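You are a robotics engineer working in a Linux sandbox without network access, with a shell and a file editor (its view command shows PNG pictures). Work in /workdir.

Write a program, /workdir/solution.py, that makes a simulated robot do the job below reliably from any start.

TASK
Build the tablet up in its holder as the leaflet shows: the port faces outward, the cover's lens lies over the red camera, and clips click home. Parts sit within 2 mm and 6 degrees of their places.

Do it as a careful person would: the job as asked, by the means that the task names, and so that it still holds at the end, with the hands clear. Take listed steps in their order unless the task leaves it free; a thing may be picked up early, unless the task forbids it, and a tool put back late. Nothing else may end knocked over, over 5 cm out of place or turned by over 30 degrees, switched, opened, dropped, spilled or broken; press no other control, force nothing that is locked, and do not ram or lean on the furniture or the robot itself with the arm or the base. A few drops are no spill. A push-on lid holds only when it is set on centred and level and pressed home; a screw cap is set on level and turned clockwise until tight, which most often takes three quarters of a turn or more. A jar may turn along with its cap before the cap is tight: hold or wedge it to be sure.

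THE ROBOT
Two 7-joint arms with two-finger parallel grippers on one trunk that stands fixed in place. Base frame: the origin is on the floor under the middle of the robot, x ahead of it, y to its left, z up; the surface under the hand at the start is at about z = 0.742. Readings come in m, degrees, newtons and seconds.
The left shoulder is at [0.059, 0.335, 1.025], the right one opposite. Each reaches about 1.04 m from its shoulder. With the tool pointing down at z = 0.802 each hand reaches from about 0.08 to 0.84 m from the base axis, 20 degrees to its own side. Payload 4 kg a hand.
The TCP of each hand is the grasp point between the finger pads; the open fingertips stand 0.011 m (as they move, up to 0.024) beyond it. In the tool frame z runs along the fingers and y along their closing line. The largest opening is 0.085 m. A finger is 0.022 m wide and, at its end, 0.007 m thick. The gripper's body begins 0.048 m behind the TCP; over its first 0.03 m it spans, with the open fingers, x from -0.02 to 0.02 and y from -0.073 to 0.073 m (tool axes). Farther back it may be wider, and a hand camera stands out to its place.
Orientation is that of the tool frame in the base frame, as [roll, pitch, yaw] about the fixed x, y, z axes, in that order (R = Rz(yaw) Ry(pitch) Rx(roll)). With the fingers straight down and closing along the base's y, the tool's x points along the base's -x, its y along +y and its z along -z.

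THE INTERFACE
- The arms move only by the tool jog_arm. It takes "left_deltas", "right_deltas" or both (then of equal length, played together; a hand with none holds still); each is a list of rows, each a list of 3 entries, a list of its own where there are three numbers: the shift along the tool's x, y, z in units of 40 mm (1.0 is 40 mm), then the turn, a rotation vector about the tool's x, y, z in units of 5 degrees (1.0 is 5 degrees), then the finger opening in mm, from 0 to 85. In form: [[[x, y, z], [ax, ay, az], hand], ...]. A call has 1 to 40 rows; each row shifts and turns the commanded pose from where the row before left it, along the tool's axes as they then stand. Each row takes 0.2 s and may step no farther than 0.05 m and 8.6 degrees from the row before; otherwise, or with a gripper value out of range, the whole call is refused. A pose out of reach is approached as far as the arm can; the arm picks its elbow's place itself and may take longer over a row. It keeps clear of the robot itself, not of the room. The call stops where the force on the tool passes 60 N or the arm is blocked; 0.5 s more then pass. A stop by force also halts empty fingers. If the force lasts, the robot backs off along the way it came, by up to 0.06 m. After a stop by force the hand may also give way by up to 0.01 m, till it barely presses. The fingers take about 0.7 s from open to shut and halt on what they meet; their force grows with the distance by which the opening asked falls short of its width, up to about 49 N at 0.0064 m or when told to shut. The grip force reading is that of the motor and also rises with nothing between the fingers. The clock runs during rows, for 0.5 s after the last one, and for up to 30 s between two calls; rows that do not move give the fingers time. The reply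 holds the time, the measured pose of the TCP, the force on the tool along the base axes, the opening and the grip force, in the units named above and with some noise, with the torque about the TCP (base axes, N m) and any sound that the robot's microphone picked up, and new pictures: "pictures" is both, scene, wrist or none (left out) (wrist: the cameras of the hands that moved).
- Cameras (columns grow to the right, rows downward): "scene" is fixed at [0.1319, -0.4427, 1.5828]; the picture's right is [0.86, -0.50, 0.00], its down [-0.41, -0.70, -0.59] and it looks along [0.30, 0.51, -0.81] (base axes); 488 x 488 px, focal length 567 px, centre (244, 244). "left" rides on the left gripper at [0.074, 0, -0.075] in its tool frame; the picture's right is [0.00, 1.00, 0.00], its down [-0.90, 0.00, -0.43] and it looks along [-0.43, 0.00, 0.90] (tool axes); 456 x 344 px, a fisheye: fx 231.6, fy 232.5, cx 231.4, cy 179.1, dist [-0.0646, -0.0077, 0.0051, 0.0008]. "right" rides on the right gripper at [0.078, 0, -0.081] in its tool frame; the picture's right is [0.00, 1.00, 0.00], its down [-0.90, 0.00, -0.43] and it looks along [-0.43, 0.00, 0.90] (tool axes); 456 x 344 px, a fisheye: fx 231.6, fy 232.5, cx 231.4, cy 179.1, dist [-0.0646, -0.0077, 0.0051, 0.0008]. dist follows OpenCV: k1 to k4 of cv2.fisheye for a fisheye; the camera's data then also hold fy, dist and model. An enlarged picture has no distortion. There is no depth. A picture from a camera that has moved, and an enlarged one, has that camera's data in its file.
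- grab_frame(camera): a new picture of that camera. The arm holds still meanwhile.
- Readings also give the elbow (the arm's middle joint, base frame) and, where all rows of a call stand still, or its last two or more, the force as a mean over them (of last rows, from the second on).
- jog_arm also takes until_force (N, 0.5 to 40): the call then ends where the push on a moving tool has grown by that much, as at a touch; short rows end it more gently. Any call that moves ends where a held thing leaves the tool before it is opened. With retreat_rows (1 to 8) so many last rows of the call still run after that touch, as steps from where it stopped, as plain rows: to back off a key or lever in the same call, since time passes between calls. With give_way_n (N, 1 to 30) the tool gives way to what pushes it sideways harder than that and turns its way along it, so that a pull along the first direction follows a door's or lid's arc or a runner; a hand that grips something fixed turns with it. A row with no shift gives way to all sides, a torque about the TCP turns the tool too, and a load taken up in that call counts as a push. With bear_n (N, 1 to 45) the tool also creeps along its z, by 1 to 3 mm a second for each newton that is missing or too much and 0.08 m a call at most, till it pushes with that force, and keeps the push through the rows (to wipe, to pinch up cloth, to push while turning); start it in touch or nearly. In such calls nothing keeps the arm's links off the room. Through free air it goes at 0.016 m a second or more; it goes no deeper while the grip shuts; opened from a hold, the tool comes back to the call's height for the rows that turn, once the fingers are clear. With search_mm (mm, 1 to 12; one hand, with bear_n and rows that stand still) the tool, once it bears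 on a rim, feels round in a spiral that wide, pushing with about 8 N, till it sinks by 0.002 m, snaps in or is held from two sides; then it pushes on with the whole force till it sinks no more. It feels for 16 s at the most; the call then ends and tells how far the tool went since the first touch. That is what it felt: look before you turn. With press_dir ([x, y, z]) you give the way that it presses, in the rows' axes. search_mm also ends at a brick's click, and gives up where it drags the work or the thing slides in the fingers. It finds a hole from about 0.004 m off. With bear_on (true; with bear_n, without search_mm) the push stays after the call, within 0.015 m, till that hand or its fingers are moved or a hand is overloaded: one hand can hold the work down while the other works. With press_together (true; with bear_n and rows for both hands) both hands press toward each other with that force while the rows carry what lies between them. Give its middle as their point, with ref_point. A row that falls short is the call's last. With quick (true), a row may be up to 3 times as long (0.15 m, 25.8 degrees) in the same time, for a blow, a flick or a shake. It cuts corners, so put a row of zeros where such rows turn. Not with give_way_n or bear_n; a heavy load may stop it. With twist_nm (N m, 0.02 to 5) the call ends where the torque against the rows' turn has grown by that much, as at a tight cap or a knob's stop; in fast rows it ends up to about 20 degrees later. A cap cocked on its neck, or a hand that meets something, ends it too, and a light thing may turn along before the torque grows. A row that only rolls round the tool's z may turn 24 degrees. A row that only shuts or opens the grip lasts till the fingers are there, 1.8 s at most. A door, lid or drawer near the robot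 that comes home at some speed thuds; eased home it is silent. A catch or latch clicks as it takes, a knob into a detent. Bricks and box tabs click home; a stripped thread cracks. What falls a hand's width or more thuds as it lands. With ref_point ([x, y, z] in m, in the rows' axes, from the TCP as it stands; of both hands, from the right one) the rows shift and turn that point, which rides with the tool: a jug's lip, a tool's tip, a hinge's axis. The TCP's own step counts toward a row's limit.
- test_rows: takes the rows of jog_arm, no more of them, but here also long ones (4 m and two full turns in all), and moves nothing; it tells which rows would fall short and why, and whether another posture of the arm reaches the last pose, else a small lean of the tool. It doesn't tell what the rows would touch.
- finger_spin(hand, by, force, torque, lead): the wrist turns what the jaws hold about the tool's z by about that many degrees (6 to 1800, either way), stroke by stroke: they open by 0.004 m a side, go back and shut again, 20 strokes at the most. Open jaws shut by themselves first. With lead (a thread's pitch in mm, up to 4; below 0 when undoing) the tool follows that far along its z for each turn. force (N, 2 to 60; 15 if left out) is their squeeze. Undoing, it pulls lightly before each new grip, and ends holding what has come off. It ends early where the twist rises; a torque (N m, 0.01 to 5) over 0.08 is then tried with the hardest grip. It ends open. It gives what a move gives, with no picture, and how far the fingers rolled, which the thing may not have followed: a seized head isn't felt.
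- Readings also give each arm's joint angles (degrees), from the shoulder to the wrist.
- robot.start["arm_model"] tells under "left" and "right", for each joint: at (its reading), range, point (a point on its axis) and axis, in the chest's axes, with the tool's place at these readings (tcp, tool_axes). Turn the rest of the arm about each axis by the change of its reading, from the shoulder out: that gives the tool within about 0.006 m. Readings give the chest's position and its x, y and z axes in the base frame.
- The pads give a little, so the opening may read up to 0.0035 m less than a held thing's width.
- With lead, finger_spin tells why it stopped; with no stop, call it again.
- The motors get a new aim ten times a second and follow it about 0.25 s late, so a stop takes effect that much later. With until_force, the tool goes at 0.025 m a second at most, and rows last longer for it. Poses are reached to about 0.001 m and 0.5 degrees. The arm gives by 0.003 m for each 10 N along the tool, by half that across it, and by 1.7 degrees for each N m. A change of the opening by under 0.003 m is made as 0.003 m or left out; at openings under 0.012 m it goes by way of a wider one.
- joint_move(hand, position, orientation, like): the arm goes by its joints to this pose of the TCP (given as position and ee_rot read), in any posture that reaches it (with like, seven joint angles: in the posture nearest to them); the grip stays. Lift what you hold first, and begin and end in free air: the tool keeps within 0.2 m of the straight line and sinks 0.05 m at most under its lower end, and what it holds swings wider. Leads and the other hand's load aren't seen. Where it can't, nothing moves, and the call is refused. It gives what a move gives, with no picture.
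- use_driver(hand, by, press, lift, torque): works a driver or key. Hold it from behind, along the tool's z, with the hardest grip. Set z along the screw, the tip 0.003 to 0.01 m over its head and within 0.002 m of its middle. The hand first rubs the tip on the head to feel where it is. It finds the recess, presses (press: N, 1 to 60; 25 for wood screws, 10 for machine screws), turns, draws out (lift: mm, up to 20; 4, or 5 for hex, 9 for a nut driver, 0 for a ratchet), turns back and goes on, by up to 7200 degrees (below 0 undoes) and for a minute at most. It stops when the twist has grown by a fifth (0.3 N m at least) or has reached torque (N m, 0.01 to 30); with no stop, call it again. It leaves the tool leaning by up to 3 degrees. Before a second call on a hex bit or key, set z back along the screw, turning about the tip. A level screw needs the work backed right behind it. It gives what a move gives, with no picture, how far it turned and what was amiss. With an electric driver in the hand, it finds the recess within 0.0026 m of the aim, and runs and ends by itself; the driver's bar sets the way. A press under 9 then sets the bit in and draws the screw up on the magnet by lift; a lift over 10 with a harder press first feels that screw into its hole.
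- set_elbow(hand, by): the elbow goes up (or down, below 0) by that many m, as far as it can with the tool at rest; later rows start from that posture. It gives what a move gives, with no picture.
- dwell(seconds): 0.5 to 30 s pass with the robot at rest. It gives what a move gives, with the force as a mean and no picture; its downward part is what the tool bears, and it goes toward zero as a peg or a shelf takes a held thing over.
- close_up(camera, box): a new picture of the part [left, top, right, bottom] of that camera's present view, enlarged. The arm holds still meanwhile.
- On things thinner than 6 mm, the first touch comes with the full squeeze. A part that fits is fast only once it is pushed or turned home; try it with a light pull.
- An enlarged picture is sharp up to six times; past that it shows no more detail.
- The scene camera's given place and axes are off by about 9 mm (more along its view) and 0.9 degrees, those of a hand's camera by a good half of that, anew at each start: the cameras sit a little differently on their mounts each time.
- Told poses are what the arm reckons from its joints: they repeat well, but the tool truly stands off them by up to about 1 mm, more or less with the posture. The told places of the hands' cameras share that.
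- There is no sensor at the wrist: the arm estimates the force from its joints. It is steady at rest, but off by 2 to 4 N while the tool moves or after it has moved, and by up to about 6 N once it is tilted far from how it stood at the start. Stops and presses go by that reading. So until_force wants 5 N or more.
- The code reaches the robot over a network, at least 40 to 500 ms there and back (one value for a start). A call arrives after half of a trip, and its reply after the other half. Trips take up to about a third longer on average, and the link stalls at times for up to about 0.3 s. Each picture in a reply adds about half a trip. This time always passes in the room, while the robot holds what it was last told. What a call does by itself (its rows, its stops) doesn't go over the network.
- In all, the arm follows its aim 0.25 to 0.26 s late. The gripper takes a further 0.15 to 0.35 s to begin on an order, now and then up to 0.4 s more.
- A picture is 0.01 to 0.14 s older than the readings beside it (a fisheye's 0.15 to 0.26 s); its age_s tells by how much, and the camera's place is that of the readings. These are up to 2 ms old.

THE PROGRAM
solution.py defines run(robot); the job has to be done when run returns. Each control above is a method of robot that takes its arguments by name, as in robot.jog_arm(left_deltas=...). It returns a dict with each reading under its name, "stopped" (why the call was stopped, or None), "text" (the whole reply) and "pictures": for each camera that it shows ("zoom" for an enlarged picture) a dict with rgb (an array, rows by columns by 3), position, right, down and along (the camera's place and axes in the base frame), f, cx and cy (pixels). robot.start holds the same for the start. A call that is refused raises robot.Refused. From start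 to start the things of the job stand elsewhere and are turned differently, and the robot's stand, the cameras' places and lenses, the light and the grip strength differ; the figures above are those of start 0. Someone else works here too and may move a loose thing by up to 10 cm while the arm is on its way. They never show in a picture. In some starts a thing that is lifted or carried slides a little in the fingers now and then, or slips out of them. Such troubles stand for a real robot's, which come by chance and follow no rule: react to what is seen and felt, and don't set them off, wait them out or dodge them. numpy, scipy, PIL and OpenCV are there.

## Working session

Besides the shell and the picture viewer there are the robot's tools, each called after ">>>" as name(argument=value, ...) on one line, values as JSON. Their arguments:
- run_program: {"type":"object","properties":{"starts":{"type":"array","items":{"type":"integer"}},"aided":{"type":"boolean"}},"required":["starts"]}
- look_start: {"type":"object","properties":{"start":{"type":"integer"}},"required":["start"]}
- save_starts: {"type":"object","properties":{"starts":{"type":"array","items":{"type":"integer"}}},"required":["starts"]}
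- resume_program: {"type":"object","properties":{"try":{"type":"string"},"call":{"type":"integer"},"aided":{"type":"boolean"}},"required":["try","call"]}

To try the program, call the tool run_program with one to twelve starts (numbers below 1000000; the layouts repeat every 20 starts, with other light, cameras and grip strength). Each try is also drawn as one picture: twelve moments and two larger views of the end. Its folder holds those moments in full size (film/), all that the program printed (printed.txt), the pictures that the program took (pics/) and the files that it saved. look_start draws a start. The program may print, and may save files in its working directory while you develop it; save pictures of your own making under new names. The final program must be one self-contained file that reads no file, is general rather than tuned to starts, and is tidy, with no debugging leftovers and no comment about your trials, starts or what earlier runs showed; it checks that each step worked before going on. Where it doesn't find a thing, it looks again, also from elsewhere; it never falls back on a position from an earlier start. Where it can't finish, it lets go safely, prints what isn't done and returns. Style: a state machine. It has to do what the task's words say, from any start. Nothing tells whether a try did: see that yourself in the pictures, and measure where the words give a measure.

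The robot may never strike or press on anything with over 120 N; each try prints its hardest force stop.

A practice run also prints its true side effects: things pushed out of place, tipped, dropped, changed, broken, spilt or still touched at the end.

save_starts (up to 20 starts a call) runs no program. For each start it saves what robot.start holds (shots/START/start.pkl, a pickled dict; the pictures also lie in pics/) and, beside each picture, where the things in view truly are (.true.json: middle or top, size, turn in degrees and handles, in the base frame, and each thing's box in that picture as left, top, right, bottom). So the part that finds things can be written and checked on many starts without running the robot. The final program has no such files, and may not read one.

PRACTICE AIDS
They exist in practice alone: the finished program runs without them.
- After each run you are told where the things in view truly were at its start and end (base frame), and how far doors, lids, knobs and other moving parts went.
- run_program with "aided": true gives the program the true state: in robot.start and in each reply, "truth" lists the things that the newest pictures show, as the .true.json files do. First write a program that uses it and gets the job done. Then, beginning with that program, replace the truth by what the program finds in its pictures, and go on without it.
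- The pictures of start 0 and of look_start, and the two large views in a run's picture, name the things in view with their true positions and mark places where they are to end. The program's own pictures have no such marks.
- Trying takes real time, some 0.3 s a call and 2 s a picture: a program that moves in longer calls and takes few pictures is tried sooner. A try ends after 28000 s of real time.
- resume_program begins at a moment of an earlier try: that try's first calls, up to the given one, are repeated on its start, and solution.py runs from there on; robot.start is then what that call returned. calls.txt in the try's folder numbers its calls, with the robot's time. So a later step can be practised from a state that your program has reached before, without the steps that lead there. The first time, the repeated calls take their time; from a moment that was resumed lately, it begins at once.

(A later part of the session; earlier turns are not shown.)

```bash
cd /workdir; cat src/g_job.py
```

```text
# ------------------------------------------------------------------- the job

SURVEY_TILES = [[(365, 100), (615, 100), (615, 300), (365, 300)],
                [(340, 30), (590, 70), (640, 230), (590, 400), (340, 400), (340, 220)]]
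HOVER = 26.0              # over a grip, for the last look
PEEP = 40.0               # so much of the tablet stays in view while the cover is lined up
HARDEST_PUSH = 51.0       # N
GIVE = 0.3                # of the arm, mm for each N
SLACK = 2.0               # a dragging finger goes so far before the part follows
FINGERPRINT = lattice(*[np.linspace(-12, 12, 13)] * 2).reshape(-1, 3)      # the room that shut fingers take
SWINGS = [(60, -30), (25, -25)]      # the hand's pitches that roll a part from its back to its side, and on
CREDIT = {0: 2.0, 1: 0.75, 2: 1.0}   # by the rolls that a lie needs: plain blocks match more easily
MAX_FAILED_GRIPS = 2      # at one place; then the part is moved
MAX_SETBACKS = 14         # for each part
MAX_SURVEYS = 3           # for each part


class State(Enum):
    SET_UP = auto()
    CHOOSE = auto()
    SURVEY = auto()
    FIND = auto()
    RUMMAGE = auto()
    APPROACH = auto()
    PICK = auto()
    CARRY = auto()
    SEAT = auto()
    SET_ASIDE = auto()
    ROLL = auto()
    NUDGE = auto()
    SHOVE = auto()
    CHECK = auto()
    PRESS = auto()
    INSPECT = auto()
    RECOVER = auto()
    RELOCATE = auto()
    FINISH = auto()
    DONE = auto()


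class Job:
    """The state machine: each state is the method of that name, which returns the next state."""

    def __init__(self, robot):
        self.arms = [Arm(robot, 'left'), Arm(robot, 'right')]
        self.bench, self.mat, self.views, self.known_leads = None, None, [], {}
        self.done, self.built = [], assembly([])
        self.shaken, self.inspections = [], 0      # `shaken` are parts that have left their places again
        self.begin(PARTS[0])

    def begin(self, part):
        self.part = part                        # or a stand-in for it
        self.lies = [part, *stand_ins(part)]
        self.at, self.picture = None, None      # where the part was last seen, and in what
        self.lost_at = None                     # where it slipped out of the fingers
        self.grip, self.held = None, None       # `held` is the part's frame in the hand's
        self.leads, self.glances, self.failed_grips, self.slides = [], [], [], []
        self.blanks = []                        # places that looked like the part but proved to be empty
        self.setbacks, self.surveys, self.detours, self.freeings = 0, 0, 0, 0
        self.aim_off = np.zeros(2)              # makes up for a near miss, along the base's axes
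        self.sunk, self.pressed, self.cramped, self.tablet_lost = False, False, False, False
        self.listen()

    def step(self, state):
        return getattr(self, state.name.lower())()

    def after_setback(self, state, reason):
        print(f'{self.part.name}, {state.name.lower()}: {reason}')
        self.setbacks += 1
        self.cramped = isinstance(reason, Shortfall)
        if state is State.FINISH:
            return State.DONE
        if self.setbacks > MAX_SETBACKS + 2:
            return State.FINISH
        return State.RECOVER if self.mat else State.SET_UP

    # What the states share.

    @property
    def mat_level(self):
        return self.arm.tablet[2, 3] - FLOOR_RISE

    @property
    def scene(self):
        return [(self.built, self.arm.tablet)]

    @property
    def clicked(self):
        return any(arm.clicked for arm in self.arms)

    def listen(self):
        """Forgets the clicks that were heard so far."""
        for arm in self.arms:
            arm.clicked = False

    def use(self, arm):
        """Gets the other arm out of the way."""
        for other in self.arms:
            if other is not arm:
                other.park()
        self.arm = arm
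        return arm

    def arm_nearest(self, at):
        return min(self.arms, key=lambda arm: apart(at, pose(*arm.shoulder)))

    def middle(self, at):
        model = self.part.model
        return apply(at, (0, 0, (model.box.bottom + model.face) / 2))

    def resting(self, at):
        """That frame, level and let down on to the mat, the table or the tablet."""
        under = highest(self.scene, apply(at, self.part.model.footprint(0, 4)))
        return pose(*at[:2, 3], np.median(np.maximum(under, self.mat_level - self.mat.dip(at[:3, 3]))), yaw_of(at))

    def best_grip(self, at, arms):
        def cost(grip):
            points, lowness = grip.footprint()
            clutter = self.bench.clutter(points, lowness) if self.part.lowest < 0 else 0
            retry = sum(5 * failed.covers(points) * lowness.mean() - min(grip.bite, 3) for failed in self.failed_grips)
            return (grip.cost + 6 * clutter + retry + 0.2 * (grip.arm is not self.arm)
                    + 3 * self.detours * (not grip.direct))

        grips = possible_grips(self.part, at, arms, self.built, self.mat, bool(self.failed_grips))
        return min(grips, key=cost, default=None)

    def on_tablet(self, at):
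        return highest(self.scene, at[None, :3, 3])[0] > self.mat_level

    def odds(self, at):
        """How much a match counts there."""
        return 1.0 if self.mat.bears(at) else 0.7

    def floats(self, at):
        """Whether the part would hang in the air beside the mat, as a picture of it on a leaflet does."""
        return not self.mat.bears(at) and apply(at, self.part.model.corners)[:, 2].min() > self.mat_level + 4

    def ruled_out(self, at):
        """Whether what looks like the part there is its twin or a print, or has proved to be nothing."""
        tablet, original = self.arm.tablet, self.lies[0].model
        taken = [part for part in (PARTS if self.part.rolls else self.done) if part.model is original]
        return (any(apart(at, tablet @ part.slot) < (9 if self.part.rolls else 5) for part in taken)
                or at[0, 3] > tablet[0, 3] + LEAFLET_FOOT
                or any(apart(at, blank) < 4 + original.radius / 3 for blank in self.blanks))

    def matches(self, views, finer=1.0):
        """Places that look like the part, as (score, frame, picture); the tablet's own edges don't count."""
        model, slot, found = self.part.model, self.arm.tablet @ self.part.slot, []
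        for picture, middle, half in views:
            for score, at in scan(picture, model, middle, half, count=40 if model is PEN else 15, finer=finer):
                if score > 0.07 and apart(at, slot) > 9:
                    score *= unexplained(picture, model, at, self.scene)[model.points[:, 2] > 0].mean()
                if score > 0.07 and not self.ruled_out(at):
                    found.append((score, at, picture))
        return sorted(found, key=lambda match: -match[0])

    def gather_leads(self, views):
        """The distinct matches in these pictures, the likeliest first; the tablet counts once the part was lost.

        Many lines match the pen, so its edges have a say too, as have those of a part that is hard to find.
        """
        model, leads, lost = self.part.model, [], self.at is not None or self.surveys > 0
        matches = self.matches([(picture, middle, half + model.radius / 2) for picture, middle, half in views])
        for score, at, picture in sorted(matches, key=lambda match: -match[0] * self.odds(match[1])):
            if len(leads) < 60 and all(apart(at, other) > 8 for _, other in leads) and (lost or not self.on_tablet(at)):
                if self.surveys or model is PEN:
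                    score, guess = pinpoint(picture, model, at)
                    fitted, _ = fit([picture], model, guess, (3, 3, 0.1, 0.4, 0.4, 5), self.scene)
                    score *= 0.2 + novelty(picture, model, fitted, self.scene)
                leads.append((score * self.odds(at), at))
        return [self.resting(at) for _, at in sorted(leads, key=lambda lead: -lead[0])]

    def examine(self, lead, yaw, leniency=0.0):
        """Looks down on a place; tells whether the part is there, and notes just where."""
        model, arm = self.part.model, self.arm
        half, middle = model.radius + 16, self.middle(lead)
        view = arm.overlook(middle, max(165, 2.1 * half), yaw)
        if view is None:
            return False
        arm.travel(view, CRUISE, opening=85)
        self.picture = picture = arm.look(middle, half)
        self.bench.note(picture, middle, half)
        levels = [along_ray(picture, lead, rise)[:3, 3] for rise in ((0, 6) if model.radius > 30 else (0,))]
        guesses = self.matches([(picture, level, half) for level in levels], finer=1.5)
        return any(self.confirm(picture, guess, leniency) for _, guess, _ in guesses[:2])

    def confirm(self, picture, guess, leniency):
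        """Tells whether a match in the picture is the part; the poorer the match, the better its edges have to fit."""
        part, model = self.part, self.part.model
        score, at = pinpoint(picture, model, guess, (-3, 0, 3) if model.radius > 30 else (0,))
        rivals = (CREDIT[lie.rolls] * scan(picture, lie.model, at[:3, 3], model.radius + 4, finer=1.5)[0][0]
                  for lie in self.lies if lie is not part)
        plain = len(model.solids) == 1
        if score < (0.22 if plain else 0.14) or self.ruled_out(at):
            return False
        if CREDIT[part.rolls] * score < max(rivals, default=0):
            return False
        sure = score > (0.55 if plain else 0.22)
        seen, support = fit_freely([picture], model, at, self.scene)
        if support < (part.proof - leniency if sure else 0.72):
            if plain and not sure and highest(self.scene, apply(at, model.footprint(4, 4))).max() < self.mat_level:
                return False
            seen, support = fit_perched(picture, model, at, self.scene, self.mat_level)
            if support < (0.65 if score > 0.55 else 0.8):
                return False
        at_home = sure and apart(seen, self.arm.tablet @ part.slot) < 6
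        if self.floats(seen) or not at_home and novelty(picture, model, seen, self.scene) < (0.3 if plain else 0.14):
            self.blanks.append(at)
            return False
        if model is SHIELD and is_hollow(picture, model, seen):
            self.part = self.lies[1]
        self.at = seen
        self.failed_grips = [grip for grip in self.failed_grips if apart(grip.source, seen) < 15]
        return True

    def follow(self, lead):
        """Examines a lead with the arm that would take the part from there, and again if the picture cuts the part."""
        grip = self.best_grip(lead, self.arms)
        arm = self.use(grip.arm if grip else self.arm_nearest(lead))
        yaw, leniency = yaw_of(grip.hand) if grip else 45 * arm.sign, 0.04 * self.surveys
        if not self.examine(lead, yaw, leniency):
            return False
        if not self.picture.inside(self.picture.project(apply(self.at, self.part.model.corners))).all():
            return self.examine(self.resting(self.at), yaw, leniency)
        return True

    def glance_at(self, at):
        """Takes a wide view round a place, to be searched on its level and on the mat's."""
        middle, half = at[:3, 3], 110 + self.part.model.radius
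        view = self.arm.overlook(middle, 300, yaw_of(self.arm.at))
        if view is not None:
            self.arm.travel(view, CRUISE)
            picture, height = self.arm.look(middle, half), middle[2] - self.mat_level
            self.glances += [(picture, middle - (0, 0, drop), half) for drop in (0, height)[:1 + (height > 4)]]

    def sight_lying(self, close):
        """How the part lies; unless a close picture confirms it, the one from above is added for height and tilt."""
        model, above = self.part.model, self.picture
        if model.radius < 30:
            at, support = fit_freely([close], model, self.at, self.scene)
            alike = unit(above.eye - at[:3, 3]) @ unit(close.eye - at[:3, 3]) > np.cos(np.radians(18))
            if alike or support > 0.8 and apart(at, self.at) < 1.2 and self.mat.is_even(apply(at, model.corners)):
                return at, support
        return fit_freely([above, close], model, self.at, self.scene)

    def tablet_in(self, picture, others):
        """The tablet's frame as that picture has it, so that the camera's errors cancel."""
        at, support = fit([picture], self.built, self.arm.tablet, (1, 1, 0.1, 0.05, 0.05, 0.2), others)
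        self.tablet_lost = support < 0.3
        return self.arm.tablet if self.tablet_lost else at

    def socket_in(self, picture, tablet, others):
        """The part's place in that picture; one on a loose host goes by the host."""
        host = next((part for part in self.done if part.model is self.part.host), None)
        if host is not None:
            rest = assembly([part for part in self.done if part is not host])
            at, support = fit([picture], host.model, tablet @ host.slot, (0.8, 0.8, 0.1, 0.05, 0.05, 0.4),
                              [(rest, tablet), *others])
            if support > 0.5:
                tablet = at @ inverse(host.slot)
        return tablet @ self.part.slot

    def follow_tablet(self, seen, share):
        """Moves both arms' notion of the tablet by that share towards where it was seen."""
        shift = inverse(self.arm.tablet) @ seen
        for arm in self.arms:
            arm.tablet = arm.tablet @ pose(*(share * shift[:2, 3]), 0, share * yaw_of(shift))

    def in_place(self, part, at, tablet):
        error = inverse(tablet @ part.slot) @ at
        return apart(error, pose()) < 1.6 and (part.model is MOTOR or abs(wrap(yaw_of(error), part.model.period)) < 4.5)

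    def seated(self):
        """Whether the last look from above showed the part in its place."""
        if self.part.rolls or apart(self.at, self.arm.tablet @ self.part.slot) > 5:
            return False
        tablet = self.tablet_in(self.picture, [(self.part.model, self.at)])
        self.follow_tablet(tablet, 0.4)
        return self.in_place(self.part, self.at, tablet)

    def carry_height(self):
        """The height of the TCP that takes the held part just over everything, and higher off the mat."""
        tablet = self.arm.tablet
        clear = max(self.mat_level + COVER.height + 8, tablet[2, 3] + self.built.height + 8)
        if abs(self.arm.at[1, 3] - tablet[1, 3]) > 330:
            clear += 25
        lowest = apply(self.arm.at @ self.held, self.part.model.corners)[:, 2].min()
        return self.arm.at[2, 3] + clear - lowest

    def lookout(self, hand):
        """That pose over the held part's place; the cover is held aside, so that the camera sees the tablet past it."""
        aside = pose(*(PEEP * hand[:2, 0])) @ hand
        return aside if self.part.model is COVER and self.arm.reaches(aside) else hand

    def still_held(self):
        if not self.arm.holds(self.grip.width):
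            raise Setback('it slipped out of the fingers')
< truncated lines 301-482 >
...         on_ground = apply(arm.at, pads(arm.width, arm.width))[:, 2].min() < self.mat_level + 0.8
            if error < (1.8 if on_ground else 1.2):
                hand, source = lifted(hand, error), lifted(source, error)
            elif error - grip.room < grip.bite - 0.5:
                hand = lifted(hand, max(0.0, error - grip.room + 0.3))
            else:
                raise Setback('a finger met something beside it')
        if self.part.thin and grip.room < 0.5:
            arm.move(lifted(hand, -1.5))
        else:
            arm.sink(hand)
        arm.move(opening=grip.width - (2 if self.part.thin else 5), rest=5)
        self.held = inverse(arm.at) @ source
        if not arm.holds(grip.width):
            self.failed_grips += [grip] * (MAX_FAILED_GRIPS if arm.squeeze < 6 and self.on_tablet(source) else 0)
            self.let_go()
            raise Setback('the fingers did not close on it')
        arm.rise(self.carry_height(), 8)
        self.still_held()
        self.failed_grips.pop()
        self.pressed, self.blanks, self.lost_at = False, [], None
        self.listen()
        self.bench.vacate(self.part.model, source)
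        return State.CARRY if grip.direct else State.SET_ASIDE

    def carry(self):
        arm = self.arm
        arm.travel(self.lookout(arm.tablet @ lifted(self.part.slot, 12) @ inverse(self.held)), self.carry_height())
        self.still_held()
        return State.SEAT

    def sight_held(self):
        """Measures how the part lies in the fingers, and gives its place from the same picture."""
        arm, model = self.arm, self.part.model
        picture = arm.look(self.middle(arm.at @ self.held), model.radius + 22)
        expected = picture.hand @ self.held
        at, support = fit([picture], model, expected, (1.5, 1.5, model.radius / 60, 0.7, 0.7, 2), self.scene)
        if support < 0.65:
            shift = pinpoint(picture, model, levelled(expected))[1] @ inverse(levelled(expected))
            slid, better = fit_freely([picture], model, shift @ expected, self.scene)
            if better > support + 0.15:
                at, support = slid, better
        if support < self.part.proof - 0.2:
            raise Setback('it does not lie right in the fingers')
        self.held = inverse(picture.hand) @ at
        return self.socket_in(picture, self.tablet_in(picture, [(model, at)]), [(model, at)])

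    def seat(self):
        """Lines the part up with its place and lowers it till it rests, or till the fingers do."""
        arm, part = self.arm, self.part
        for attempt in range(3):
            goal = pose(*self.aim_off) @ self.sight_held() @ inverse(self.held)
            clear, near = (clearance_needed(part, self.built, self.held, self.grip.width, margin) + 0.5
                           for margin in (0.3, 2.0))
            rests = max(clear, part.clip)
            if rests > max(part.drop, part.clip) + 2.5 or not arm.reaches(goal):
                raise Setback('it cannot be set in as it is held')
            arm.move(lifted(goal, 9), lifted(goal, max(rests + 3, 7.5 * (part.model is BOARD))), step=3, rest=1)
            arm.trim()
            lowest = lifted(goal, clear if clear > part.clip + 1.5 else -6)
            if arm.feel(lowest) is None and arm.holds(self.grip.width):
                arm.sink(lifted(lowest, 0.3))
            self.still_held()
            gap = arm.at[2, 3] - goal[2, 3]
            on_fingers = abs(gap - near) < 1 and near < part.clip + 2.8 and part.clip
            if self.clicked or on_fingers or gap < rests + (0.9 if attempt < 2 else 4):
                self.sunk = self.clicked or gap < 1.1 and not part.clip
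                self.let_go(0.0 if self.clicked else goal[2, 3] + (near if on_fingers else clear))
                return State.CHECK
            above = lifted(goal, max(9, gap + 4))
            arm.move(above, self.lookout(above), rest=3)
        raise Setback('it did not come to rest in its place')

    def set_aside(self):
        """Puts the part down on bare mat, where it can be taken anew or be rolled over."""
        arm, part, tablet = self.arm, self.part, self.arm.tablet
        part_at, area = arm.at @ self.held, part.model.footprint(28 if part.rolls else 14, 4)
        lowest = apply(part_at, part.model.corners)[:, 2].min()
        turns = [90 * arm.sign - yaw_of(arm.at)] if part.rolls else range(0, 360, 45)
        moves = [pose(x, y, self.mat_level, turn) @ pose(*-part_at[:2, 3], -lowest)
                 for x in np.arange(310, tablet[0, 3] + 1, 15) for y in range(-240, 241, 15) for turn in turns]

        def cost(move):
            return (self.bench.clutter(apply(move @ part_at, area)) + abs(wrap(yaw_of(move))) / 30000
                    + apart(move @ part_at, pose(tablet[0, 3] - 140, tablet[1, 3] / 2)) / 4000)

        def handy(move):
            if part.rolls:
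                return all(arm.reaches(pitched(levelled(move @ arm.at), pitch)) for pitch in SWINGS[0])
            grips = possible_grips(part, self.resting(move @ part_at), self.arms, self.built, self.mat)
            return any(grip.direct for grip in grips)

        moves = [move for move in sorted(moves, key=cost) if arm.reaches(move @ arm.at)]
        goal = next(filter(handy, moves[:24]), moves[0]) @ arm.at
        arm.travel(lifted(goal, 8), self.carry_height())
        self.still_held()
        arm.feel(lifted(goal, -8))
        self.let_go()
        return State.ROLL if part.rolls else self.seek_at(self.at)

    def roll(self):
        """Brings a tumbled part back on to its feet: the hand takes it leaning one way and swings to the other."""
        arm, width, height = self.arm, self.grip.width, self.part.top
        spot = pose(*self.at[:2, 3], self.mat_level, yaw_of(arm.at))
        across = np.ptp(apply(inverse(spot) @ self.at, self.part.model.corners)[:, 0])
        inset = 7.5 if self.lies[0].model is MOTOR else 9      # the pads have to reach the middle of a disc
        for start, end in SWINGS[-self.part.rolls:]:
            edge = spot @ pose(-across / 2)
            hand = on_corners(edge @ pose(inset, 0, 0.6), start, width)
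            down = pose(*(spot[:3, 0] * (across + height) / 2)) @ pitched(edge, end - start) @ inverse(edge) @ hand
            arm.travel(lifted(hand, height + 12), 0, opening=width + SPREAD)
            arm.move(hand, step=4, rest=1)
            arm.move(opening=width - 5, rest=5)
            if not arm.holds(width):
                raise Setback('the fingers did not close on it')
            arm.move(lifted(hand, 20), lifted(down, 20), lifted(down, FINGER_HALF - inset), step=5, rest=2)
            arm.move(opening=width + SPREAD, rest=4)
            arm.rise(arm.at[2, 3] + across + 12, 10)
            across, height = height, across
        return self.seek_at(spot)

    def nudge(self):
        """Slides a part that cannot be gripped by its top: into its place, or into the open."""
        part, start = self.part, levelled(self.at)
        error = inverse(start) @ self.arm.tablet @ part.slot
        turn = wrap(yaw_of(error), part.model.period)
        if apart(error, pose()) < 6 and abs(turn) < 10 and self.detours % 3 < 2 and not part.rolls:
            goal = start @ pose(*error[:2, 3] * (1 + SLACK / (apart(error, pose()) + 0.1)), 0, turn)
        else:
            _, goal = self.open_ground(30)
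        proud, arm = self.touch(apply(self.at, (0, 0, part.top)), yaw_of(start), leeway=16), self.arm
        if proud is None or proud < -0.75 * part.top or headroom(self.scene, arm.at, pads(0, 0)) > -0.8:
            missing = proud is None or proud < -0.75 * part.top or self.on_tablet(self.at)
            self.blanks, self.failed_grips = self.blanks + [self.at] * bool(missing), []
            raise Setback('it is not felt where it was seen')
        arm.move(goal @ inverse(start) @ arm.aim, step=1.5, rest=3, bear_n=8)
        arm.rise(arm.at[2, 3] + 30, 10)
        self.bench.vacate(part.model, start)
        return self.seek_at(goal)

    def shove(self):
        """Pushes a part that cannot be gripped into the open, from a side where the shut fingers find room."""
        start, corners = levelled(self.at), apply(self.at, self.part.model.corners)

        def stands(way):
            """Spots behind the part, each with its cost and with how far the part's near end rises over it."""
            heading = pose(*start[:2, 3], self.mat_level, np.degrees(np.arctan2(way[1], way[0])))
            rear = min(apply(inverse(heading), corners), key=lambda corner: corner[0])
            for aside in (0, -7, 7, -9.5, 9.5):
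                spot = heading @ pose(rear[0] - FINGER_HALF - 2, aside)
                rise = max(0.0, headroom(self.scene, spot, FINGERPRINT))
                reach = rear[2] + self.part.rim - rise
                clutter = 0.2 if rise else self.bench.clutter(apply(spot, FINGERPRINT))
                yield 3 * clutter + 4 * (reach < 2.5 and rise > 0) + abs(aside) / 100, lifted(spot, rise), reach

        way, goal = self.open_ground(90, lambda way: min(stand[0] for stand in stands(way)))
        _, spot, reach = min(stands(way), key=lambda stand: stand[0])
        proud, arm = self.touch(spot[:3, 3], yaw_of(spot), leeway=24, turns=(-90, 90)), self.arm
        if proud is not None and proud > max(0.8, reach - 1.5):
            raise Setback('the fingers found no room beside it')
        low = lifted(arm.aim, arm.at[2, 3] - arm.aim[2, 3] + 0.8)
        arm.move(low)
        arm.move(pose(*(way * (apart(goal, start) + 5.5))) @ low, step=4, until_force=8)
        arm.move(pose(*(-3 * way)) @ arm.aim)
        arm.rise(arm.at[2, 3] + 30, 10)
        self.bench.vacate(self.part.model, start)
        return self.seek_at(goal)

    def check(self):
        """Looks from above whether the part lies in its place; if not, it is taken again."""
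        if not self.examine(self.arm.tablet @ self.part.slot, yaw_of(self.arm.at), leniency=0.15):
            raise Setback('it is not seen in its place')
        if not self.seated():
            miss = self.at[:2, 3] - (self.arm.tablet @ self.part.slot)[:2, 3]
            self.aim_off = (self.aim_off - miss) / 2 * (np.linalg.norm(miss) < 4)
            raise Setback('it lies off its place')
        return self.accept() if self.sunk else State.PRESS

    def press(self):
        """Feels with shut fingers that the part lies flat; a clip is pushed till it clicks."""
        part = self.part
        top, yaw = apply(self.arm.tablet @ part.slot, (0, 0, part.top)), yaw_of(self.arm.tablet)
        self.pressed = True
        proud, arm = self.touch(top, yaw), self.arm
        home = part.clip / 2 if part.clip else 0.8
        if proud is not None and (part.clip or proud > home) and proud < part.clip + 3:
            for force in (15, 30, 45) if part.clip else (10,):
                if not self.clicked:
                    arm.move(rest=6, bear_n=force)
            if part.clip and not self.clicked:
                arm.move(lifted(arm.aim, -HARDEST_PUSH * GIVE), step=0.6, rest=3)
            if not self.clicked:
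                proud = self.touch(top, yaw)
        arm.rise(arm.at[2, 3] + 35)
        if proud is None or proud < -1.5:
            self.blanks.append(self.at)
            raise Setback('it is not felt in its place')
        needs_click = part.model in (COVER, PEN)      # these hardly sink, so their height does not tell
        if not self.clicked and (needs_click or proud > home or part.clip and proud < -0.9):
            raise Setback('it did not go home')
        return self.accept()

    def inspect(self):
        """Before the cover hides them, sees that all parts are still in their places."""
        self.inspections += 1
        arm = self.use(self.arm_nearest(self.arm.tablet))
        pictures = {}
        for x in (-70, 0, 70):
            middle = apply(arm.tablet, (x, 0, 0))
            arm.travel(arm.overlook(middle, 190, 45 * arm.sign), CRUISE, opening=85)
            picture = arm.look(middle, 85)
            pictures[x] = picture, self.tablet_in(picture, [])
        self.shaken = []
        for part in self.done:
            picture, tablet = pictures[min(pictures, key=lambda x: abs(x - part.place[0]))]
            rest = assembly([other for other in self.done if other is not part])
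            at, support = fit([picture], part.model, tablet @ part.slot, (1.5, 1.5, 0.1, 1, 1, 3), [(rest, tablet)])
            if support < 0.4 or not self.in_place(part, at, tablet):
                print(f'{part.name}: no longer seen in its place')
                self.shaken.append(part)
        self.done = [part for part in self.done if part not in self.shaken]
        self.built = assembly(self.done)
        self.begin(next(part for part in PARTS if part not in self.done))
        return State.CHOOSE

    def recover(self):
        """Gets the hand free and empty, and takes up the trail of the part again."""
        arm = self.arm
        if self.held is not None and not arm.holds(self.grip.width):
            self.at = self.lost_at = arm.at @ self.held
            self.held = None
        arm.rise(CRUISE - 30 if self.held is None else self.carry_height(), 8)
        if self.cramped:
            arm.park(unwind=True)
        if self.held is not None:
            return State.SET_ASIDE
        if self.at is not None:
            self.leads.insert(0, self.resting(self.at))
        if self.setbacks > MAX_SETBACKS:
            return State.FINISH
        return State.RELOCATE if self.tablet_lost or self.setbacks % 3 == 0 else State.FIND

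    def relocate(self):
        """Sees whether the tablet itself has moved."""
        self.tablet_lost = False
        arm = self.use(self.arm_nearest(self.arm.tablet))
        middle = arm.tablet[:3, 3]
        arm.travel(arm.overlook(middle, 330, 45 * arm.sign), CRUISE, opening=85)
        picture = arm.look(middle, 220)
        _, rough = Plan(picture, arm.tablet, 220, 0.5).search(self.built, range(-30, 31, 2))[0]
        at, support = fit([picture], self.built, rough, (3, 3, 0.1, 0.05, 0.05, 2), reaches=WIDE)
        if support > 0.45 and (apart(at, arm.tablet) > 1.5 or abs(yaw_of(inverse(arm.tablet) @ at)) > 1):
            self.follow_tablet(at, 1.0)
        return State.FIND

    def finish(self):
        """Lets down whatever is still held and takes the hands away."""
        arm = self.arm
        if self.held is not None:
            arm.feel(lifted(arm.aim, self.mat_level - 8 - (arm.at @ self.held)[2, 3]))
            self.let_go()
        for arm in self.arms:
            arm.park()
        return State.DONE


def run(robot):
    job, state = Job(robot), State.SET_UP
    while state is not State.DONE:
        try:
            state = job.step(state)
        except (Setback, robot.Refused) as reason:
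            state = job.after_setback(state, reason)
    missing = [part.name for part in PARTS if part not in job.done]
    print('Not done: ' + ', '.join(missing) if missing else 'The tablet is built.')
```

```bash
cd /workdir; sed -n 296,486p src/g_job.py
```

```text
        return aside if self.part.model is COVER and self.arm.reaches(aside) else hand

    def still_held(self):
        if not self.arm.holds(self.grip.width):
            raise Setback('it slipped out of the fingers')

    def let_go(self, height=0.0):
        """Opens the fingers, with the TCP at least that high, and lifts them off."""
        arm = self.arm
        if arm.at[2, 3] < height - 0.3:
            arm.move(lifted(arm.aim, height - arm.aim[2, 3]))
        self.at, self.held = arm.at @ self.held, None
        arm.move(lifted(arm.aim, arm.at[2, 3] - arm.aim[2, 3]), opening=release(self.grip.width), rest=4)
        arm.rise(arm.at[2, 3] + 30, 10)

    def accept(self):
        self.done.append(self.part)
        self.built = assembly(self.done)
        return State.CHOOSE

    def touch(self, point, yaw, leeway=7.0, turns=(0, 90, 180, 270)):
        """Lets shut fingers, square to yaw, down on to a point; gives how far above it they rest, or None."""
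        for arm in sorted(self.arms, key=lambda a: a is not self.arm):
            poses = [pose(*point[:2], point[2] + tip_depth(0), yaw + turn) for turn in turns]
            top = min(filter(arm.reaches, poses), key=lambda at: abs(arm.wind(at) - arm.wind(arm.at)), default=None)
            if top is not None:
                self.use(arm).travel(lifted(top, leeway), top[2, 3] + leeway + 18, opening=0)
                felt = arm.feel(lifted(top, -6))
                return None if felt is None else felt - top[2, 3]
        raise Setback('no arm reaches it')

    def crowding(self, points, level):
        """How much there is at these points that rises over that level."""
        return np.mean(highest(self.scene, points) > level + 0.5) + self.bench.clutter(points)

    def open_ground(self, step, hindrance=lambda way: 0):
        """A direction in which the part can slide into the open and that was not tried yet, and where it ends."""
        model, at = self.part.model, self.at
        underside, around = apply(at, model.footprint(-0.5, 2)), model.footprint(13, 2)
        places, stretch = [], 2.5 if model is PEN else 1      # the pen may have to pass the holder's whole side
        for angle in range(0, 360, step):
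            way = apply(pose(yaw=yaw_of(at) + angle), (1, 0, 0))
            tried = [earlier for origin, earlier in self.slides if apart(origin, at) < 8]
            cost = hindrance(way) + sum(max(0.0, way @ earlier) ** 2 for earlier in tried)
            for distance in range(4, 57, 4):
                shift = pose(*(stretch * distance * way))
                if self.mat.overhang(apply(shift, underside)) > self.mat.overhang(underside):
                    break
                if headroom(self.scene, shift, underside) > max(1.0, headroom(self.scene, np.eye(4), underside)):
                    break
                place = self.resting(shift @ at)
                crowded = self.crowding(apply(place, around), place[2, 3])
                snagged = sum(grip.covers(apply(shift, underside)) for grip in self.failed_grips)
                back = sum(apart(origin, place) < 12 for origin, _ in self.slides)
                if self.arm_nearest(place).exposure(lifted(place, 30)) < 10:
                    places.append((cost + crowded + snagged + back + 0.002 * distance, way, shift @ levelled(at)))
        if not places:
            raise Setback('it is hemmed in')
        _, way, goal = min(places, key=lambda place: place[0])
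        self.slides.append((at, way))
        return way, goal

    def way_to_free(self):
        """How a part that cannot be gripped is moved: flat on the mat it is mostly shoved, otherwise mostly nudged."""
        on_mat = apply(self.at, self.part.model.corners)[:, 2].min() < self.mat_level + 2.5
        flat, for_a_change = tilt_of(self.at) < 8, self.freeings % 3 == 2
        sheltered = headroom(self.scene, lifted(levelled(self.at), self.part.top), 0.9 * FINGERPRINT) > 0
        self.freeings, self.failed_grips = self.freeings + 1, self.failed_grips[1:]
        return State.SHOVE if on_mat and (flat != for_a_change or flat and sheltered) else State.NUDGE

    def seek_at(self, at):
        """Ends a detour that has left the part there."""
        self.at, self.failed_grips, self.pressed = at, [], False
        self.leads.insert(0, self.resting(at))
        self.detours += 1
        return State.FIND if self.setbacks + self.detours <= MAX_SETBACKS else State.FINISH

    # The states.

    def set_up(self):
        guess = None
        self.arm.park()
        for arm in self.arms:
            self.use(arm)
            calibrate(arm, spot_tablet(arm) if guess is None else guess)
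            guess = arm.tablet
        self.bench = Bench(mat_colour(self.arm))
        self.take_views(SURVEY_TILES[0], 8)
        self.mat = Mat(self.bench.colour, [picture for picture, _, _ in self.views], self.arm.tablet)
        return State.CHOOSE

    def take_views(self, tiles, yaw):
        views = []
        for arm in sorted(self.arms, key=lambda a: a is not self.arm):
            self.use(arm)
            for x, y in tiles:
                middle = np.array([x, y * arm.sign, self.mat_level])
                arm.travel(arm.nearest(arm.viewpoint(middle, 310, yaw * arm.sign, 8)), CRUISE, opening=85)
                views.append((arm.look(middle, 140), middle, 150))
                self.bench.note(*views[-1])
        self.views, self.known_leads = views, {}

    def choose(self):
        todo = [part for part in PARTS if part not in self.done]
        if not todo:
            return State.FINISH
        if todo[0].model is COVER and self.part is not todo[0] and self.inspections < 3:
            return State.INSPECT
        self.begin(todo[0])
        if self.part in self.shaken:
            self.at = self.arm.tablet @ self.part.slot
            self.leads = [self.at]
            return State.FIND
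        if self.part.model not in self.known_leads:
            self.known_leads[self.part.model] = self.gather_leads(self.views)[:3]
        self.leads = self.known_leads[self.part.model]
        return State.FIND

    def survey(self):
        """Looks over the whole table again, each time from other places."""
        self.surveys += 1
        if self.surveys == MAX_SURVEYS:
            self.blanks = []
        if self.surveys > MAX_SURVEYS:
            print(f'{self.part.name}: not found')
            return State.FINISH
        self.take_views(SURVEY_TILES[self.surveys % 2], 8 + 25 * self.surveys)
        self.leads = self.known_leads[self.part.model] = self.gather_leads(self.views)[:5]
        return State.FIND

    def find(self):
        """Follows the leads; where the first one fails, it looks round it before going on."""
        self.part, self.glances = self.lies[0], []
        while self.leads:
            lead = self.leads.pop(0)
            if self.follow(lead):
                return State.PRESS if not self.pressed and self.seated() else State.APPROACH
            if not self.glances:
                self.glance_at(lead if self.lost_at is None else self.resting(self.lost_at))
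                self.leads[:0] = self.gather_leads(self.glances)[:2]
        return State.RUMMAGE if self.surveys or self.at is not None else State.SURVEY

    def rummage(self):
        """Looks whether the part has tumbled on to another face, first of all near where it was lost."""
        last_seen = [self.resting(at) for at in (self.lost_at, self.at) if at is not None][:1]
        for self.part in self.lies[1:]:
            leads = self.gather_leads(self.views if self.surveys else self.glances)
            near = [lead for lead in leads if last_seen and apart(lead, last_seen[0]) < 90]
            if any(map(self.follow, near[:2] + last_seen + leads[:self.surveys])):
                return State.APPROACH
        self.part = self.lies[0]
        return State.SURVEY

    def approach(self):
        """Hovers over the grip and takes a close look, till that look no longer changes the grip."""
        model = self.part.model
        for looks in range(3):
            grip = self.best_grip(self.at, self.arms)
            if grip is None or len(self.failed_grips) > MAX_FAILED_GRIPS:
                return self.way_to_free()
            if looks and grip.arm is self.arm and self.arm.miss(raised(grip.hand, HOVER)) < 12:
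                break
            self.grip, arm = grip, self.use(grip.arm)
            arm.travel(raised(grip.hand, HOVER), CRUISE - 30, opening=grip.width + SPREAD)
            at, support = self.sight_lying(arm.look(self.middle(self.at), model.radius + 8))
            corners = apply(at, model.corners)[:, 2]
            if support < self.part.proof - 0.2 or corners.min() < self.mat_level - 4.5 or self.floats(at):
                self.failed_grips.append(grip)
                raise Setback('it is not seen there from close by')
            self.at = at if np.ptp(corners) > 2.2 + model.radius / 40 else levelled(at)
        self.grip = grip
        return State.PICK

    def pick(self):
        """Feels for the ground beside the part, closes at the planned height and lifts."""
        grip, arm = self.grip, self.use(self.grip.arm)
        self.failed_grips.append(grip)
        hand, source = grip.hand, grip.source
        if arm.miss(raised(hand, HOVER)) > 1.5:
            arm.travel(raised(hand, HOVER), CRUISE - 30, opening=grip.width + SPREAD)
        if arm.move(raised(hand, HOVER - 2), raised(hand, grip.bite + 4), step=5, until_force=8):
            raise Setback('a finger met something on the way down')
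        shorter = tip_depth(grip.width) - tip_depth(grip.width + SPREAD)
        felt = arm.feel(raised(hand, -(grip.room + shorter + 6 if grip.room < 4.5 else 0)))
        if felt is not None:
            error = felt + shorter + grip.room - hand[2, 3]
            on_ground = apply(arm.at, pads(arm.width, arm.width))[:, 2].min() < self.mat_level + 0.8
            if error < (1.8 if on_ground else 1.2):
                hand, source = lifted(hand, error), lifted(source, error)
            elif error - grip.room < grip.bite - 0.5:
                hand = lifted(hand, max(0.0, error - grip.room + 0.3))
```

```bash
cd /workdir; cat src/b_models.py src/f_grips.py
```

```text
# ------------------------------------------------------------------- the kit

COLOURS = {
    'black': (52, 51, 51), 'floor': (135, 135, 135), 'cream': (170, 165, 155),
    'white': (192, 187, 177), 'steel': (158, 155, 152), 'gold': (180, 145, 76),
    'red': (154, 55, 51), 'purple': (89, 61, 116), 'blue': (47, 76, 133),
    'glass': (10, 14, 33), 'teal': (48, 130, 127), 'yellow': (196, 165, 51),
    'orange': (198, 112, 48), 'amber': (160, 108, 48), 'green': (52, 92, 60),
    'pale green': (107, 132, 112), 'chrome': (175, 172, 168), 'finger': (30, 30, 30),
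}
METALS = {'steel': 0.9, 'gold': 0.9, 'chrome': 0.6}      # how much their brightness varies


def fence(colour, x, y, w, h, bottom, top, wall, ridge):
    """Four bars round an opening of w by h."""
    dx, dy = (w + wall) / 2, (h + wall) / 2
    bars = [(x + side * dx, y, wall, h + 2 * wall) for side in (-1, 1)]
    bars += [(x, y + side * dy, w + 2 * wall, wall) for side in (-1, 1)]
    return [Solid(colour, *bar, bottom, top, trust=0.5, ridge=ridge) for bar in bars]


def tablet_model():
    """The frame in its holder; the origin is on the frame's floor, the main board's side is +y."""
    pockets = [('black', -81, -30, 22, 36, 4.6), ('black', 81, -30, 22, 36, 4.6), ('red', -78, 42, 15, 15, 4.9),
               ('white', -83, 10, 12, 28, 2.9), ('purple', 64.5, 45, 11, 11, 4.8), ('blue', 85, 33, 18, 24, 4.9),
               ('gold', 81, 5, 13, 13, 4)]
    solids = [Solid('cream', 0, 0, 223.5, 143.5, -12, -3, 5, trust=0.2),
              Solid('floor', 0, 0, 200, 120, -3, 0, trust=0),
              Solid('pale green', 0, 39, 108, 30, 0, radius=1.5)]
    solids += fence('black', 0, 0, 195.6, 115.6, -2.9, 2.4, 4.7, 0.6)
    for colour, x, y, w, h, inset in pockets:
        solids.append(Solid(colour, x, y, w - inset, h - inset, 0, radius=4.4 if colour == 'gold' else 0.8))
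        solids += fence('black', x, y, w + 0.5, h + 0.5, 0, 1.4, 2.1, 1.0)
    for sx, sy in itertools.product((-1, 1), repeat=2):
        for x in (-33, 33):
            solids.append(Solid('black', x + sx * 25.35, -18 + sy * 33.3, 2.2, 12, 0, 1.4, trust=0.5, ridge=1.0))
            solids.append(Solid('black', x + sx * 20.3, -18 + sy * 38.3, 12, 2.2, 0, 1.4, trust=0.5, ridge=1.0))
        solids.append(Solid('black', sx * 98.5, sy * 54, 2.5, 5, 0, 6.5, trust=0))
        solids.append(Solid('black', sx * 94, sy * 58.5, 5, 2.5, 0, 6.5, trust=0))
        solids.append(Solid('cream', sx * 106.5, sy * 53.5, 6, 31, -3, 1, trust=0))
        solids.append(Solid('cream', sx * 90, sy * 66.5, 26, 6, -3, 1, trust=0))
    solids += [Solid('gold', x, 47, 3, 3, 0, 6, 1.5, trust=0) for x in (-50, 50)]
    return Model(solids, face=0.5, step=1.5)


def camera_model(colour, side, height, lens, glass):
    return Model([Solid(colour, 0, 0, side, side, 0, height - 2.1, 1.5, ridge=0.5),
                  Solid('black', 0, 0, lens, lens, height - 1.6, height - 0.6, lens / 2),
                  Solid('glass', 0, 0, glass, glass, height - 0.1, radius=glass / 2, trust=0.2)], 90, step=0.5)


def module_model(colour, top):
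    return Model([Solid(colour, 0, 0, 18.1, 13.1, 0, 4.1, 1, ridge=0.4), Solid(top, 0, 0, 10, 6, 4.6)], 180, step=0.6)


def board_model():
    solids = [Solid('green', 0, 0, 110.1, 30.2, 0, 1.9), Solid('black', 0, 3, 26.2, 13.4, 2, 3.7, trust=0.3)]
    for side, colour in ((-1, 'yellow'), (1, 'teal')):
        solids += fence(colour, side * 31.1, 5.45, 18.9, 14.1, 2, 3.4, 1.2, 0.6)
        solids.append(Solid('gold', side * 33, -11, 12, 4, 2.1, trust=0.5))
    marks = [('white', 16.5, -1.7, 7, 4.2), ('white', 16.5, -6.1, 7.6, 3.2), ('yellow', -25.5, -5.6, 12.3, 5.2),
             ('black', 1.9, -11.5, 3, 2.2)]
    return Model(solids + [Solid(*mark, 2, trust=0.5) for mark in marks], face=2, step=1.0)


def cover_model():
    solids = [Solid('orange', 0, 0, 204.8, 124.6, 0, 7.8, 7), Solid('black', 0, 0, 120, 28, 9, 20.5, 9, trust=0.5),
              Solid('black', -78, 42, 22, 22, 9, 9.6, 4)]
    for side in (-1, 1):
        solids += [Solid('black', side * 35, y, 10, 2.4, 9, 13.7, trust=0.5) for y in (-36.3, -47.7)]
        solids.append(Solid('black', side * 56.5, -42, 2.2, 9, 9, 13, trust=0.3))
    return Model(solids, face=10, step=1.5)


def port_model():
    """The socket points along +x; the printed pads and chips are its clearest marks."""
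    solids = [Solid('blue', 0, 0, 17.8, 23.75, 0, 2.5, 1.5, ridge=0.5), Solid('blue', -5.5, 0, 4.7, 22.4, 2.6, 6),
              Solid('steel', 4.1, 0, 9.4, 8.8, 2.6, 5.6, 0.8, trust=0.3)]
    marks = [('white', 4.8, -9.45, 2, 2.25), ('yellow', -1.4, 6.8, 1.15, 3.4), ('yellow', 6.5, -5.6, 1.4, 2.3),
             ('black', 3.8, 7.3, 1, 3.1), ('black', 1.1, -8.4, 2.2, 2.8)]
    return Model(solids + [Solid(*mark, 3, radius=0.4, trust=1.5) for mark in marks], face=3, step=0.5)


def pen_model():
    """Flat slices through the pen's axis and along its crest; its flanks mirror the ground, but its tips are clear."""
    solids = [Solid('chrome', 0, 0, 95.3, 7.6, 3.65, trust=0.06),
              Solid('chrome', 0, 0, 93.8, 4, 7, trust=0.5, ridge=0.9)]
    for side in (-1, 1):
        solids += [Solid('black', side * x, 0, 2.62, width, 3.65, trust=1.5)
                   for x, width in ((48.95, 6.55), (51.55, 5.5), (54.15, 4.45))]
        solids.append(Solid('black', side * 48.4, 0, 3, 4, 6.9))
    return Model(solids, 180, face=5, step=0.4)


TABLET, BOARD, PORT, COVER, PEN = tablet_model(), board_model(), port_model(), cover_model(), pen_model()
SPEAKER = Model([Solid('black', 0, 0, 22, 36, 0, 6.4, 3, ridge=0.5), Solid('steel', 0, 0, 14, 22, 6.9, radius=3.3),
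                 Solid('black', 0, 0, 9, 17, 6.95, radius=3)], 180)
ANTENNA = Model([Solid('white', 0, 0, 12.2, 28.2, 0, 5.4, 2, ridge=0.5)]
                + [Solid('gold', 0, y, 7, 1.6, 5.9, trust=0.5) for y in (-9, -3, 3, 9)], 180, step=0.6)
MOTOR = Model([Solid('gold', 0, 0, 12.7, 12.7, 0, 5.5, 6.35, ridge=0.5), Solid('steel', 0, 0, 7.2, 7.2, 6, radius=3.6)],
              15, step=0.5)
LARGE_CAMERA, SMALL_CAMERA = camera_model('red', 15, 8, 11.4, 7.4), camera_model('purple', 11, 7, 8.4, 5.4)
MODEM, READER = module_model('teal', 'black'), module_model('yellow', 'steel')
SHIELD = Model([Solid('steel', 0, 0, 29.8, 16.9, 0, 4, 1, ridge=0.5)], 180)
BATTERY = Model([Solid('black', 0, 0, 48, 66, 0, 5.2, 2, ridge=0.7), Solid('amber', 0, 37.1, 48, 8.2, 0, 1.7),
                 Solid('gold', 0, 37, 12, 4, 2.1, trust=0.3), Solid('white', 0, -25.3, 44, 9, 5.9)], step=1.2)
BRIDGE = Model([Solid('orange', 0, 0, 14.1, 17.1, 0, 3.4, 1, ridge=0.5)]
               + [Solid('steel', 0, y, 10, 4.5, 4) for y in (-5, 5)], 180, step=0.6)


@dataclass(eq=False)
class Part:
    """A step of the leaflet: what goes where, and how it is handled."""

    name: str
    model: Model
    place: tuple              # x, y and z of its underside in the tablet
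    widths: tuple             # across x and across y; None where it is not gripped that way
    rim: float                # height of the gripped faces
    top: float                # height at which it is pressed
    clip: float = 0.0         # how high its clips hold it till they click
    drop: float = 0.8         # how far it may fall into its place
    lowest: float = -1.2      # the fingertips stay above this height on it
    proof: float = 0.55       # the share of its edges that has to be seen
    host: Model = None        # the loose part that bears its socket
    rolls: int = 0            # of a stand-in: the quarter turns that bring the part back on to its feet

    @property
    def slot(self):
        return pose(*self.place)

    @property
    def thin(self):
        """Whether it is too low for the flats of upright fingers."""
        return self.rim < 3


PARTS = [
    Part('left speaker', SPEAKER, (-81, -30, 0), (22, 36), 7, 7),
    Part('right speaker', SPEAKER, (81, -30, 0), (22, 36), 7, 7),
    Part('large camera', LARGE_CAMERA, (-78, 42, 0), (15, 15), 6.4, 8),
    Part('antenna', ANTENNA, (-83, 10, 0), (12, 28), 6, 6),
    Part('small camera', SMALL_CAMERA, (64.5, 45, 0), (11, 11), 5.4, 7),
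    Part('port board', PORT, (85, 33, 0), (17.5, 23), 5.7, 5.8, proof=0.5),
    Part('vibration motor', MOTOR, (81, 5, 0), (12.6, 12.6), 6, 6),
    Part('main board', BOARD, (0, 39.5, 0), (None, 30), 2, 4.4, drop=4.5, proof=0.5),
    Part('modem', MODEM, (31, 45, 2), (18, 13), 4.5, 4.8, clip=1.5, host=BOARD),
    Part('card reader', READER, (-31, 45, 2), (18, 13), 4.5, 4.8, clip=1.5, host=BOARD),
    Part('shield can', SHIELD, (0, 42.5, 2), (30, 17), 4.5, 4.6, clip=1.5, host=BOARD),
    Part('left battery', BATTERY, (-33, -22, 0), (48, 66), 6, 6),
    Part('right battery', BATTERY, (33, -22, 0), (48, 66), 6, 6),
    Part('left bridge', BRIDGE, (-33, 21.5, 2.4), (14, 17), 4, 4.3, clip=1.5),
    Part('right bridge', BRIDGE, (33, 21.5, 2.4), (14, 17), 4, 4.3, clip=1.5),
    Part('cover', COVER, (0, 0, 3), (None, 28), 22, 22, clip=0.9, lowest=11.5),
    Part('pen', PEN, (0, -42, 12.2), (None, 7.6), 4.6, 7.6, clip=1.5, proof=0.5),
]


def stand_ins(part):
    """The plain blocks that a small part looks like when it has tumbled on to its back, its side or its end."""
    if part.model.radius > 30:
        return []
    body, (width, length) = part.model.solids[0], part.widths
    back = Model([Solid(body.colour, 0, 0, width, length, 0, part.top - 0.5, body.radius, ridge=0.5)],
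                 min(180, part.model.period), step=0.6)
    lies = [replace(part, model=back, rim=part.top, rolls=2)]
    for height, span in sorted({(width, length), (length, width)}):
        upended = Model([Solid(body.colour, 0, 0, part.rim, span, height - 0.5, radius=0.5, ridge=0.5)], 180, step=0.6)
        lies.append(replace(part, model=upended, widths=(None, span), rim=height, top=height, rolls=1))
    return lies


def assembly(parts):
    """The tablet with these parts in their places."""
    return Model(TABLET.solids + [s.moved(*p.place) for p in parts for s in p.model.solids], face=0.5, step=1.2)


# --------------------------------------------------------------------- grips

SPREAD = 5.5              # the fingers come down this much wider than the part
CHAMFER = 1.5             # of the fingertips
PITCH = 25.0              # a hand that leans so far takes a thin plate with the corners of its fingertips


def release(width):
    """The opening that lets go of a part."""
    return max(width + 3.5, 13.0)


def pitched(at, pitch):
    return at @ twist((0, 0, 0, 0, pitch, 0))


def raised(hand, by):
    """The hand that much higher, moved in the plane of its pads."""
    across = hand[:3, 1]
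    up = (0, 0, 1) - across[2] * across
    return pose(*(by * up / up[2])) @ hand


def on_corners(spot, pitch, width):
    """The hand that leans away from its camera with the lower corners of its fingertips at that spot."""
    return pitched(spot, pitch) @ pose(-FINGER_HALF * np.sign(pitch), 0, tip_depth(width))


class Bench:
    """A map of the table with a cell for each millimetre: 0 is bare mat, 1 is taken or unseen."""

    def __init__(self, colour):
        self.colour = colour      # of the mat
        self.busy = np.ones((1600, 1100), np.float32)

    def cells(self, points):
        x, y = np.clip(np.round(points[..., :2]) + (0, 800), 0, (1099, 1599)).astype(int).reshape(-1, 2).T
        return y, x

    def note(self, picture, middle, half):
        plan = Plan(picture, pose(*np.round(middle[:2]), TABLE_Z + 3), half, 1.0)
        busy = (np.linalg.norm(plan.edges, axis=2) ** 2 + 1 - likeness(plan.image, self.colour)) / 2
        grid = apply(plan.base, lattice(*(np.arange(-n, n + 1) for n in plan.counts)))
        self.busy[self.cells(grid[plan.seen])] = busy[plan.seen]

    def vacate(self, model, at):
        """Notes that a part was taken from there: the mat is bare now, unless something propped the part up."""
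        propped = apply(at, model.corners)[:, 2].max() > TABLE_Z + 3.5
        self.busy[self.cells(apply(at, model.footprint(14 if propped else 4, 0.6)))] = propped

    def clutter(self, points, weights=1.0):
        return float(np.mean(self.busy[self.cells(points)] * weights))


@dataclass
class Grip:
    """A way of taking a part from where it lies."""

    arm: Arm
    source: np.ndarray        # the part's frame, of those that its symmetry allows
    hand: np.ndarray          # where the hand closes
    width: float
    room: float               # between the fingertips and the ground
    bite: float               # how far the flats of the pads overlap the part
    direct: bool              # whether the part can go into its place as held
    cost: float = 0.0

    def footprint(self):
        """Points under and beside the open fingertips, and how low the fingers come at each: 1 is the lowest."""
        points = apply(self.hand, pads(self.width + 5, self.width + 3) * (1, 1, 0) - (0, 0, tip_depth(self.width)))
        return points, np.clip(1 - (points[:, 2] - points[:, 2].min()) / 8, 0, 1)

    def covers(self, points):
        """The share of the points that lie under the open fingertips."""
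        x, y, _ = abs(apply(inverse(self.hand), points)).T
        return np.mean((x < FINGER_HALF + 2) & (y < self.width / 2 + 12) & (y > self.width / 2))


def clearance_needed(part, built, held, width, margin=0.3):
    """How high over its place the part still is when the fingers that hold it meet something."""
    return headroom([(built, np.eye(4))], part.slot @ inverse(held), pads(width, release(width), margin))


def hand_poses(part, at, pitch):
    """Ways of setting the fingertips square beside the part, down to its underside.

    With each comes the height that the pads lose where their corners stand beyond the flat of the part's side.
    """
    model, sign, slope = part.model, np.sign(pitch), np.tan(np.radians(abs(pitch)))
    for axis, flip, step, turn in itertools.product([k for k in (0, 1) if part.widths[k]], (0, 180), range(-3, 4),
                                                    range(0, 360, max(45, model.period))):
        source, width, length = at @ pose(yaw=turn), part.widths[axis], model.size[1 - axis]
        flat = length / 2 - model.solids[0].radius
        offset, lead = step * np.clip(length / 12, 2.5, 9), min(2.0, flat + 0.7)
        top = source @ pose(yaw=90 - 90 * axis + flip) @ pose(offset, 0, part.rim)
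        across, along = top[:3, 1], unit(np.cross(top[:3, 1], (0, 0, 1)))
        spot = frame(np.c_[along, across, np.cross(along, across)], top[:3, 3]) @ pose(sign * lead, 0, -part.rim)
        corner = sign * offset + lead
        loss = max(0.0, (corner - flat) * slope, (-corner - flat) / slope) if pitch else 0.0
        if tilt_of(spot) < 38:
            yield source, on_corners(spot, pitch, width), width, tilt_of(spot), abs(step), loss


def grips_at_pitch(part, at, arms, built, mat, pitch):
    tablet = arms[0].tablet
    level, lowest = tablet[2, 3] - FLOOR_RISE, apply(at, part.model.corners)[:, 2].min()
    surface, dip = (lowest, mat.dip(at[:3, 3])) if lowest < level + 2.2 else (level, 0.0)
    scene = [(built, tablet)] + [(BATTERY, at)] * (part.model is BATTERY)      # a finger may stand on its flap
    upright, lean = tilt_of(at) < 18 and not part.rolls and pitch >= 0, abs(pitch)
    chamfer = CHAMFER * (np.cos(np.radians(lean)) - np.sin(np.radians(lean)))

    def in_reach(arm, hand):
        return arm.reaches(hand) and arm.reaches(lifted(hand, 50))

    for source, hand, width, bank, offset, loss in hand_poses(part, at, pitch):
        able = [arm for arm in arms if in_reach(arm, hand)]
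        if not able or loss > part.rim - chamfer:
            continue
        tips = apply(hand, pads(width, width + SPREAD, 0))
        surely, maybe = ((surface + np.maximum(0, dip - mat.dip(tips, margin)) - tips[:, 2]).max()
                         for margin in (-1.2, 1.2))
        ground = max(maybe, headroom(scene, hand, pads(width, width + SPREAD, 0.8)))
        deepest = max(part.lowest, ground + (0 if part.thin and pitch else 0.4))
        options = [(False, deepest, 3.0)]
        for margin, penalty in ((2.2, 0.0), (1.0, 1.0)) if upright and maybe - surely < 0.6 else ():
            needed = clearance_needed(part, built, inverse(hand) @ source, width, margin)
            options.append((True, max(deepest, needed - max(part.drop, part.clip) + 0.5), penalty))
        for arm, (direct, rise, penalty) in itertools.product(able, options):
            closing, bite = raised(hand, rise), part.rim - rise / np.cos(np.radians(bank)) - chamfer - loss
            stops = [closing] + [arm.tablet @ part.slot @ inverse(source) @ closing] * direct
            if bite > 0 and in_reach(arm, stops[-1]):
                shallow = 8 * (1.2 - bite) if part.thin else 4 * (0.9 - bite)
                cost = (penalty + max(0.0, shallow) - min(bite, 2.5) + 0.15 * offset + 0.03 * bank
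                        + (-0.1 if part.rolls else 0.02) * width + (0.02 if part.thin else 0.08) * lean
                        + 0.05 * sum(map(arm.exposure, stops)) + 2 * sum(map(arm.doubt, stops))
                        + np.mean([arm.wind(stop) + apart(stop, pose(*arm.shoulder)) for stop in stops]) / 500)
                yield Grip(arm, source, closing, width, rise - ground, bite, direct, cost)


def possible_grips(part, at, arms, built, mat, cramped=False):
    """The grips that the known surroundings and the arms' reach allow; the hand leans only where it has to."""
    grips = []
    for pitches in ((0, PITCH),) if part.thin else ((0,), (PITCH / 2, PITCH)):
        if cramped or mat.dip(at[:3, 3]) or not grips:
            grips += [grip for pitch in pitches for grip in grips_at_pitch(part, at, arms, built, mat, pitch)]
    return grips or list(grips_at_pitch(part, at, arms, built, mat, -PITCH))
```

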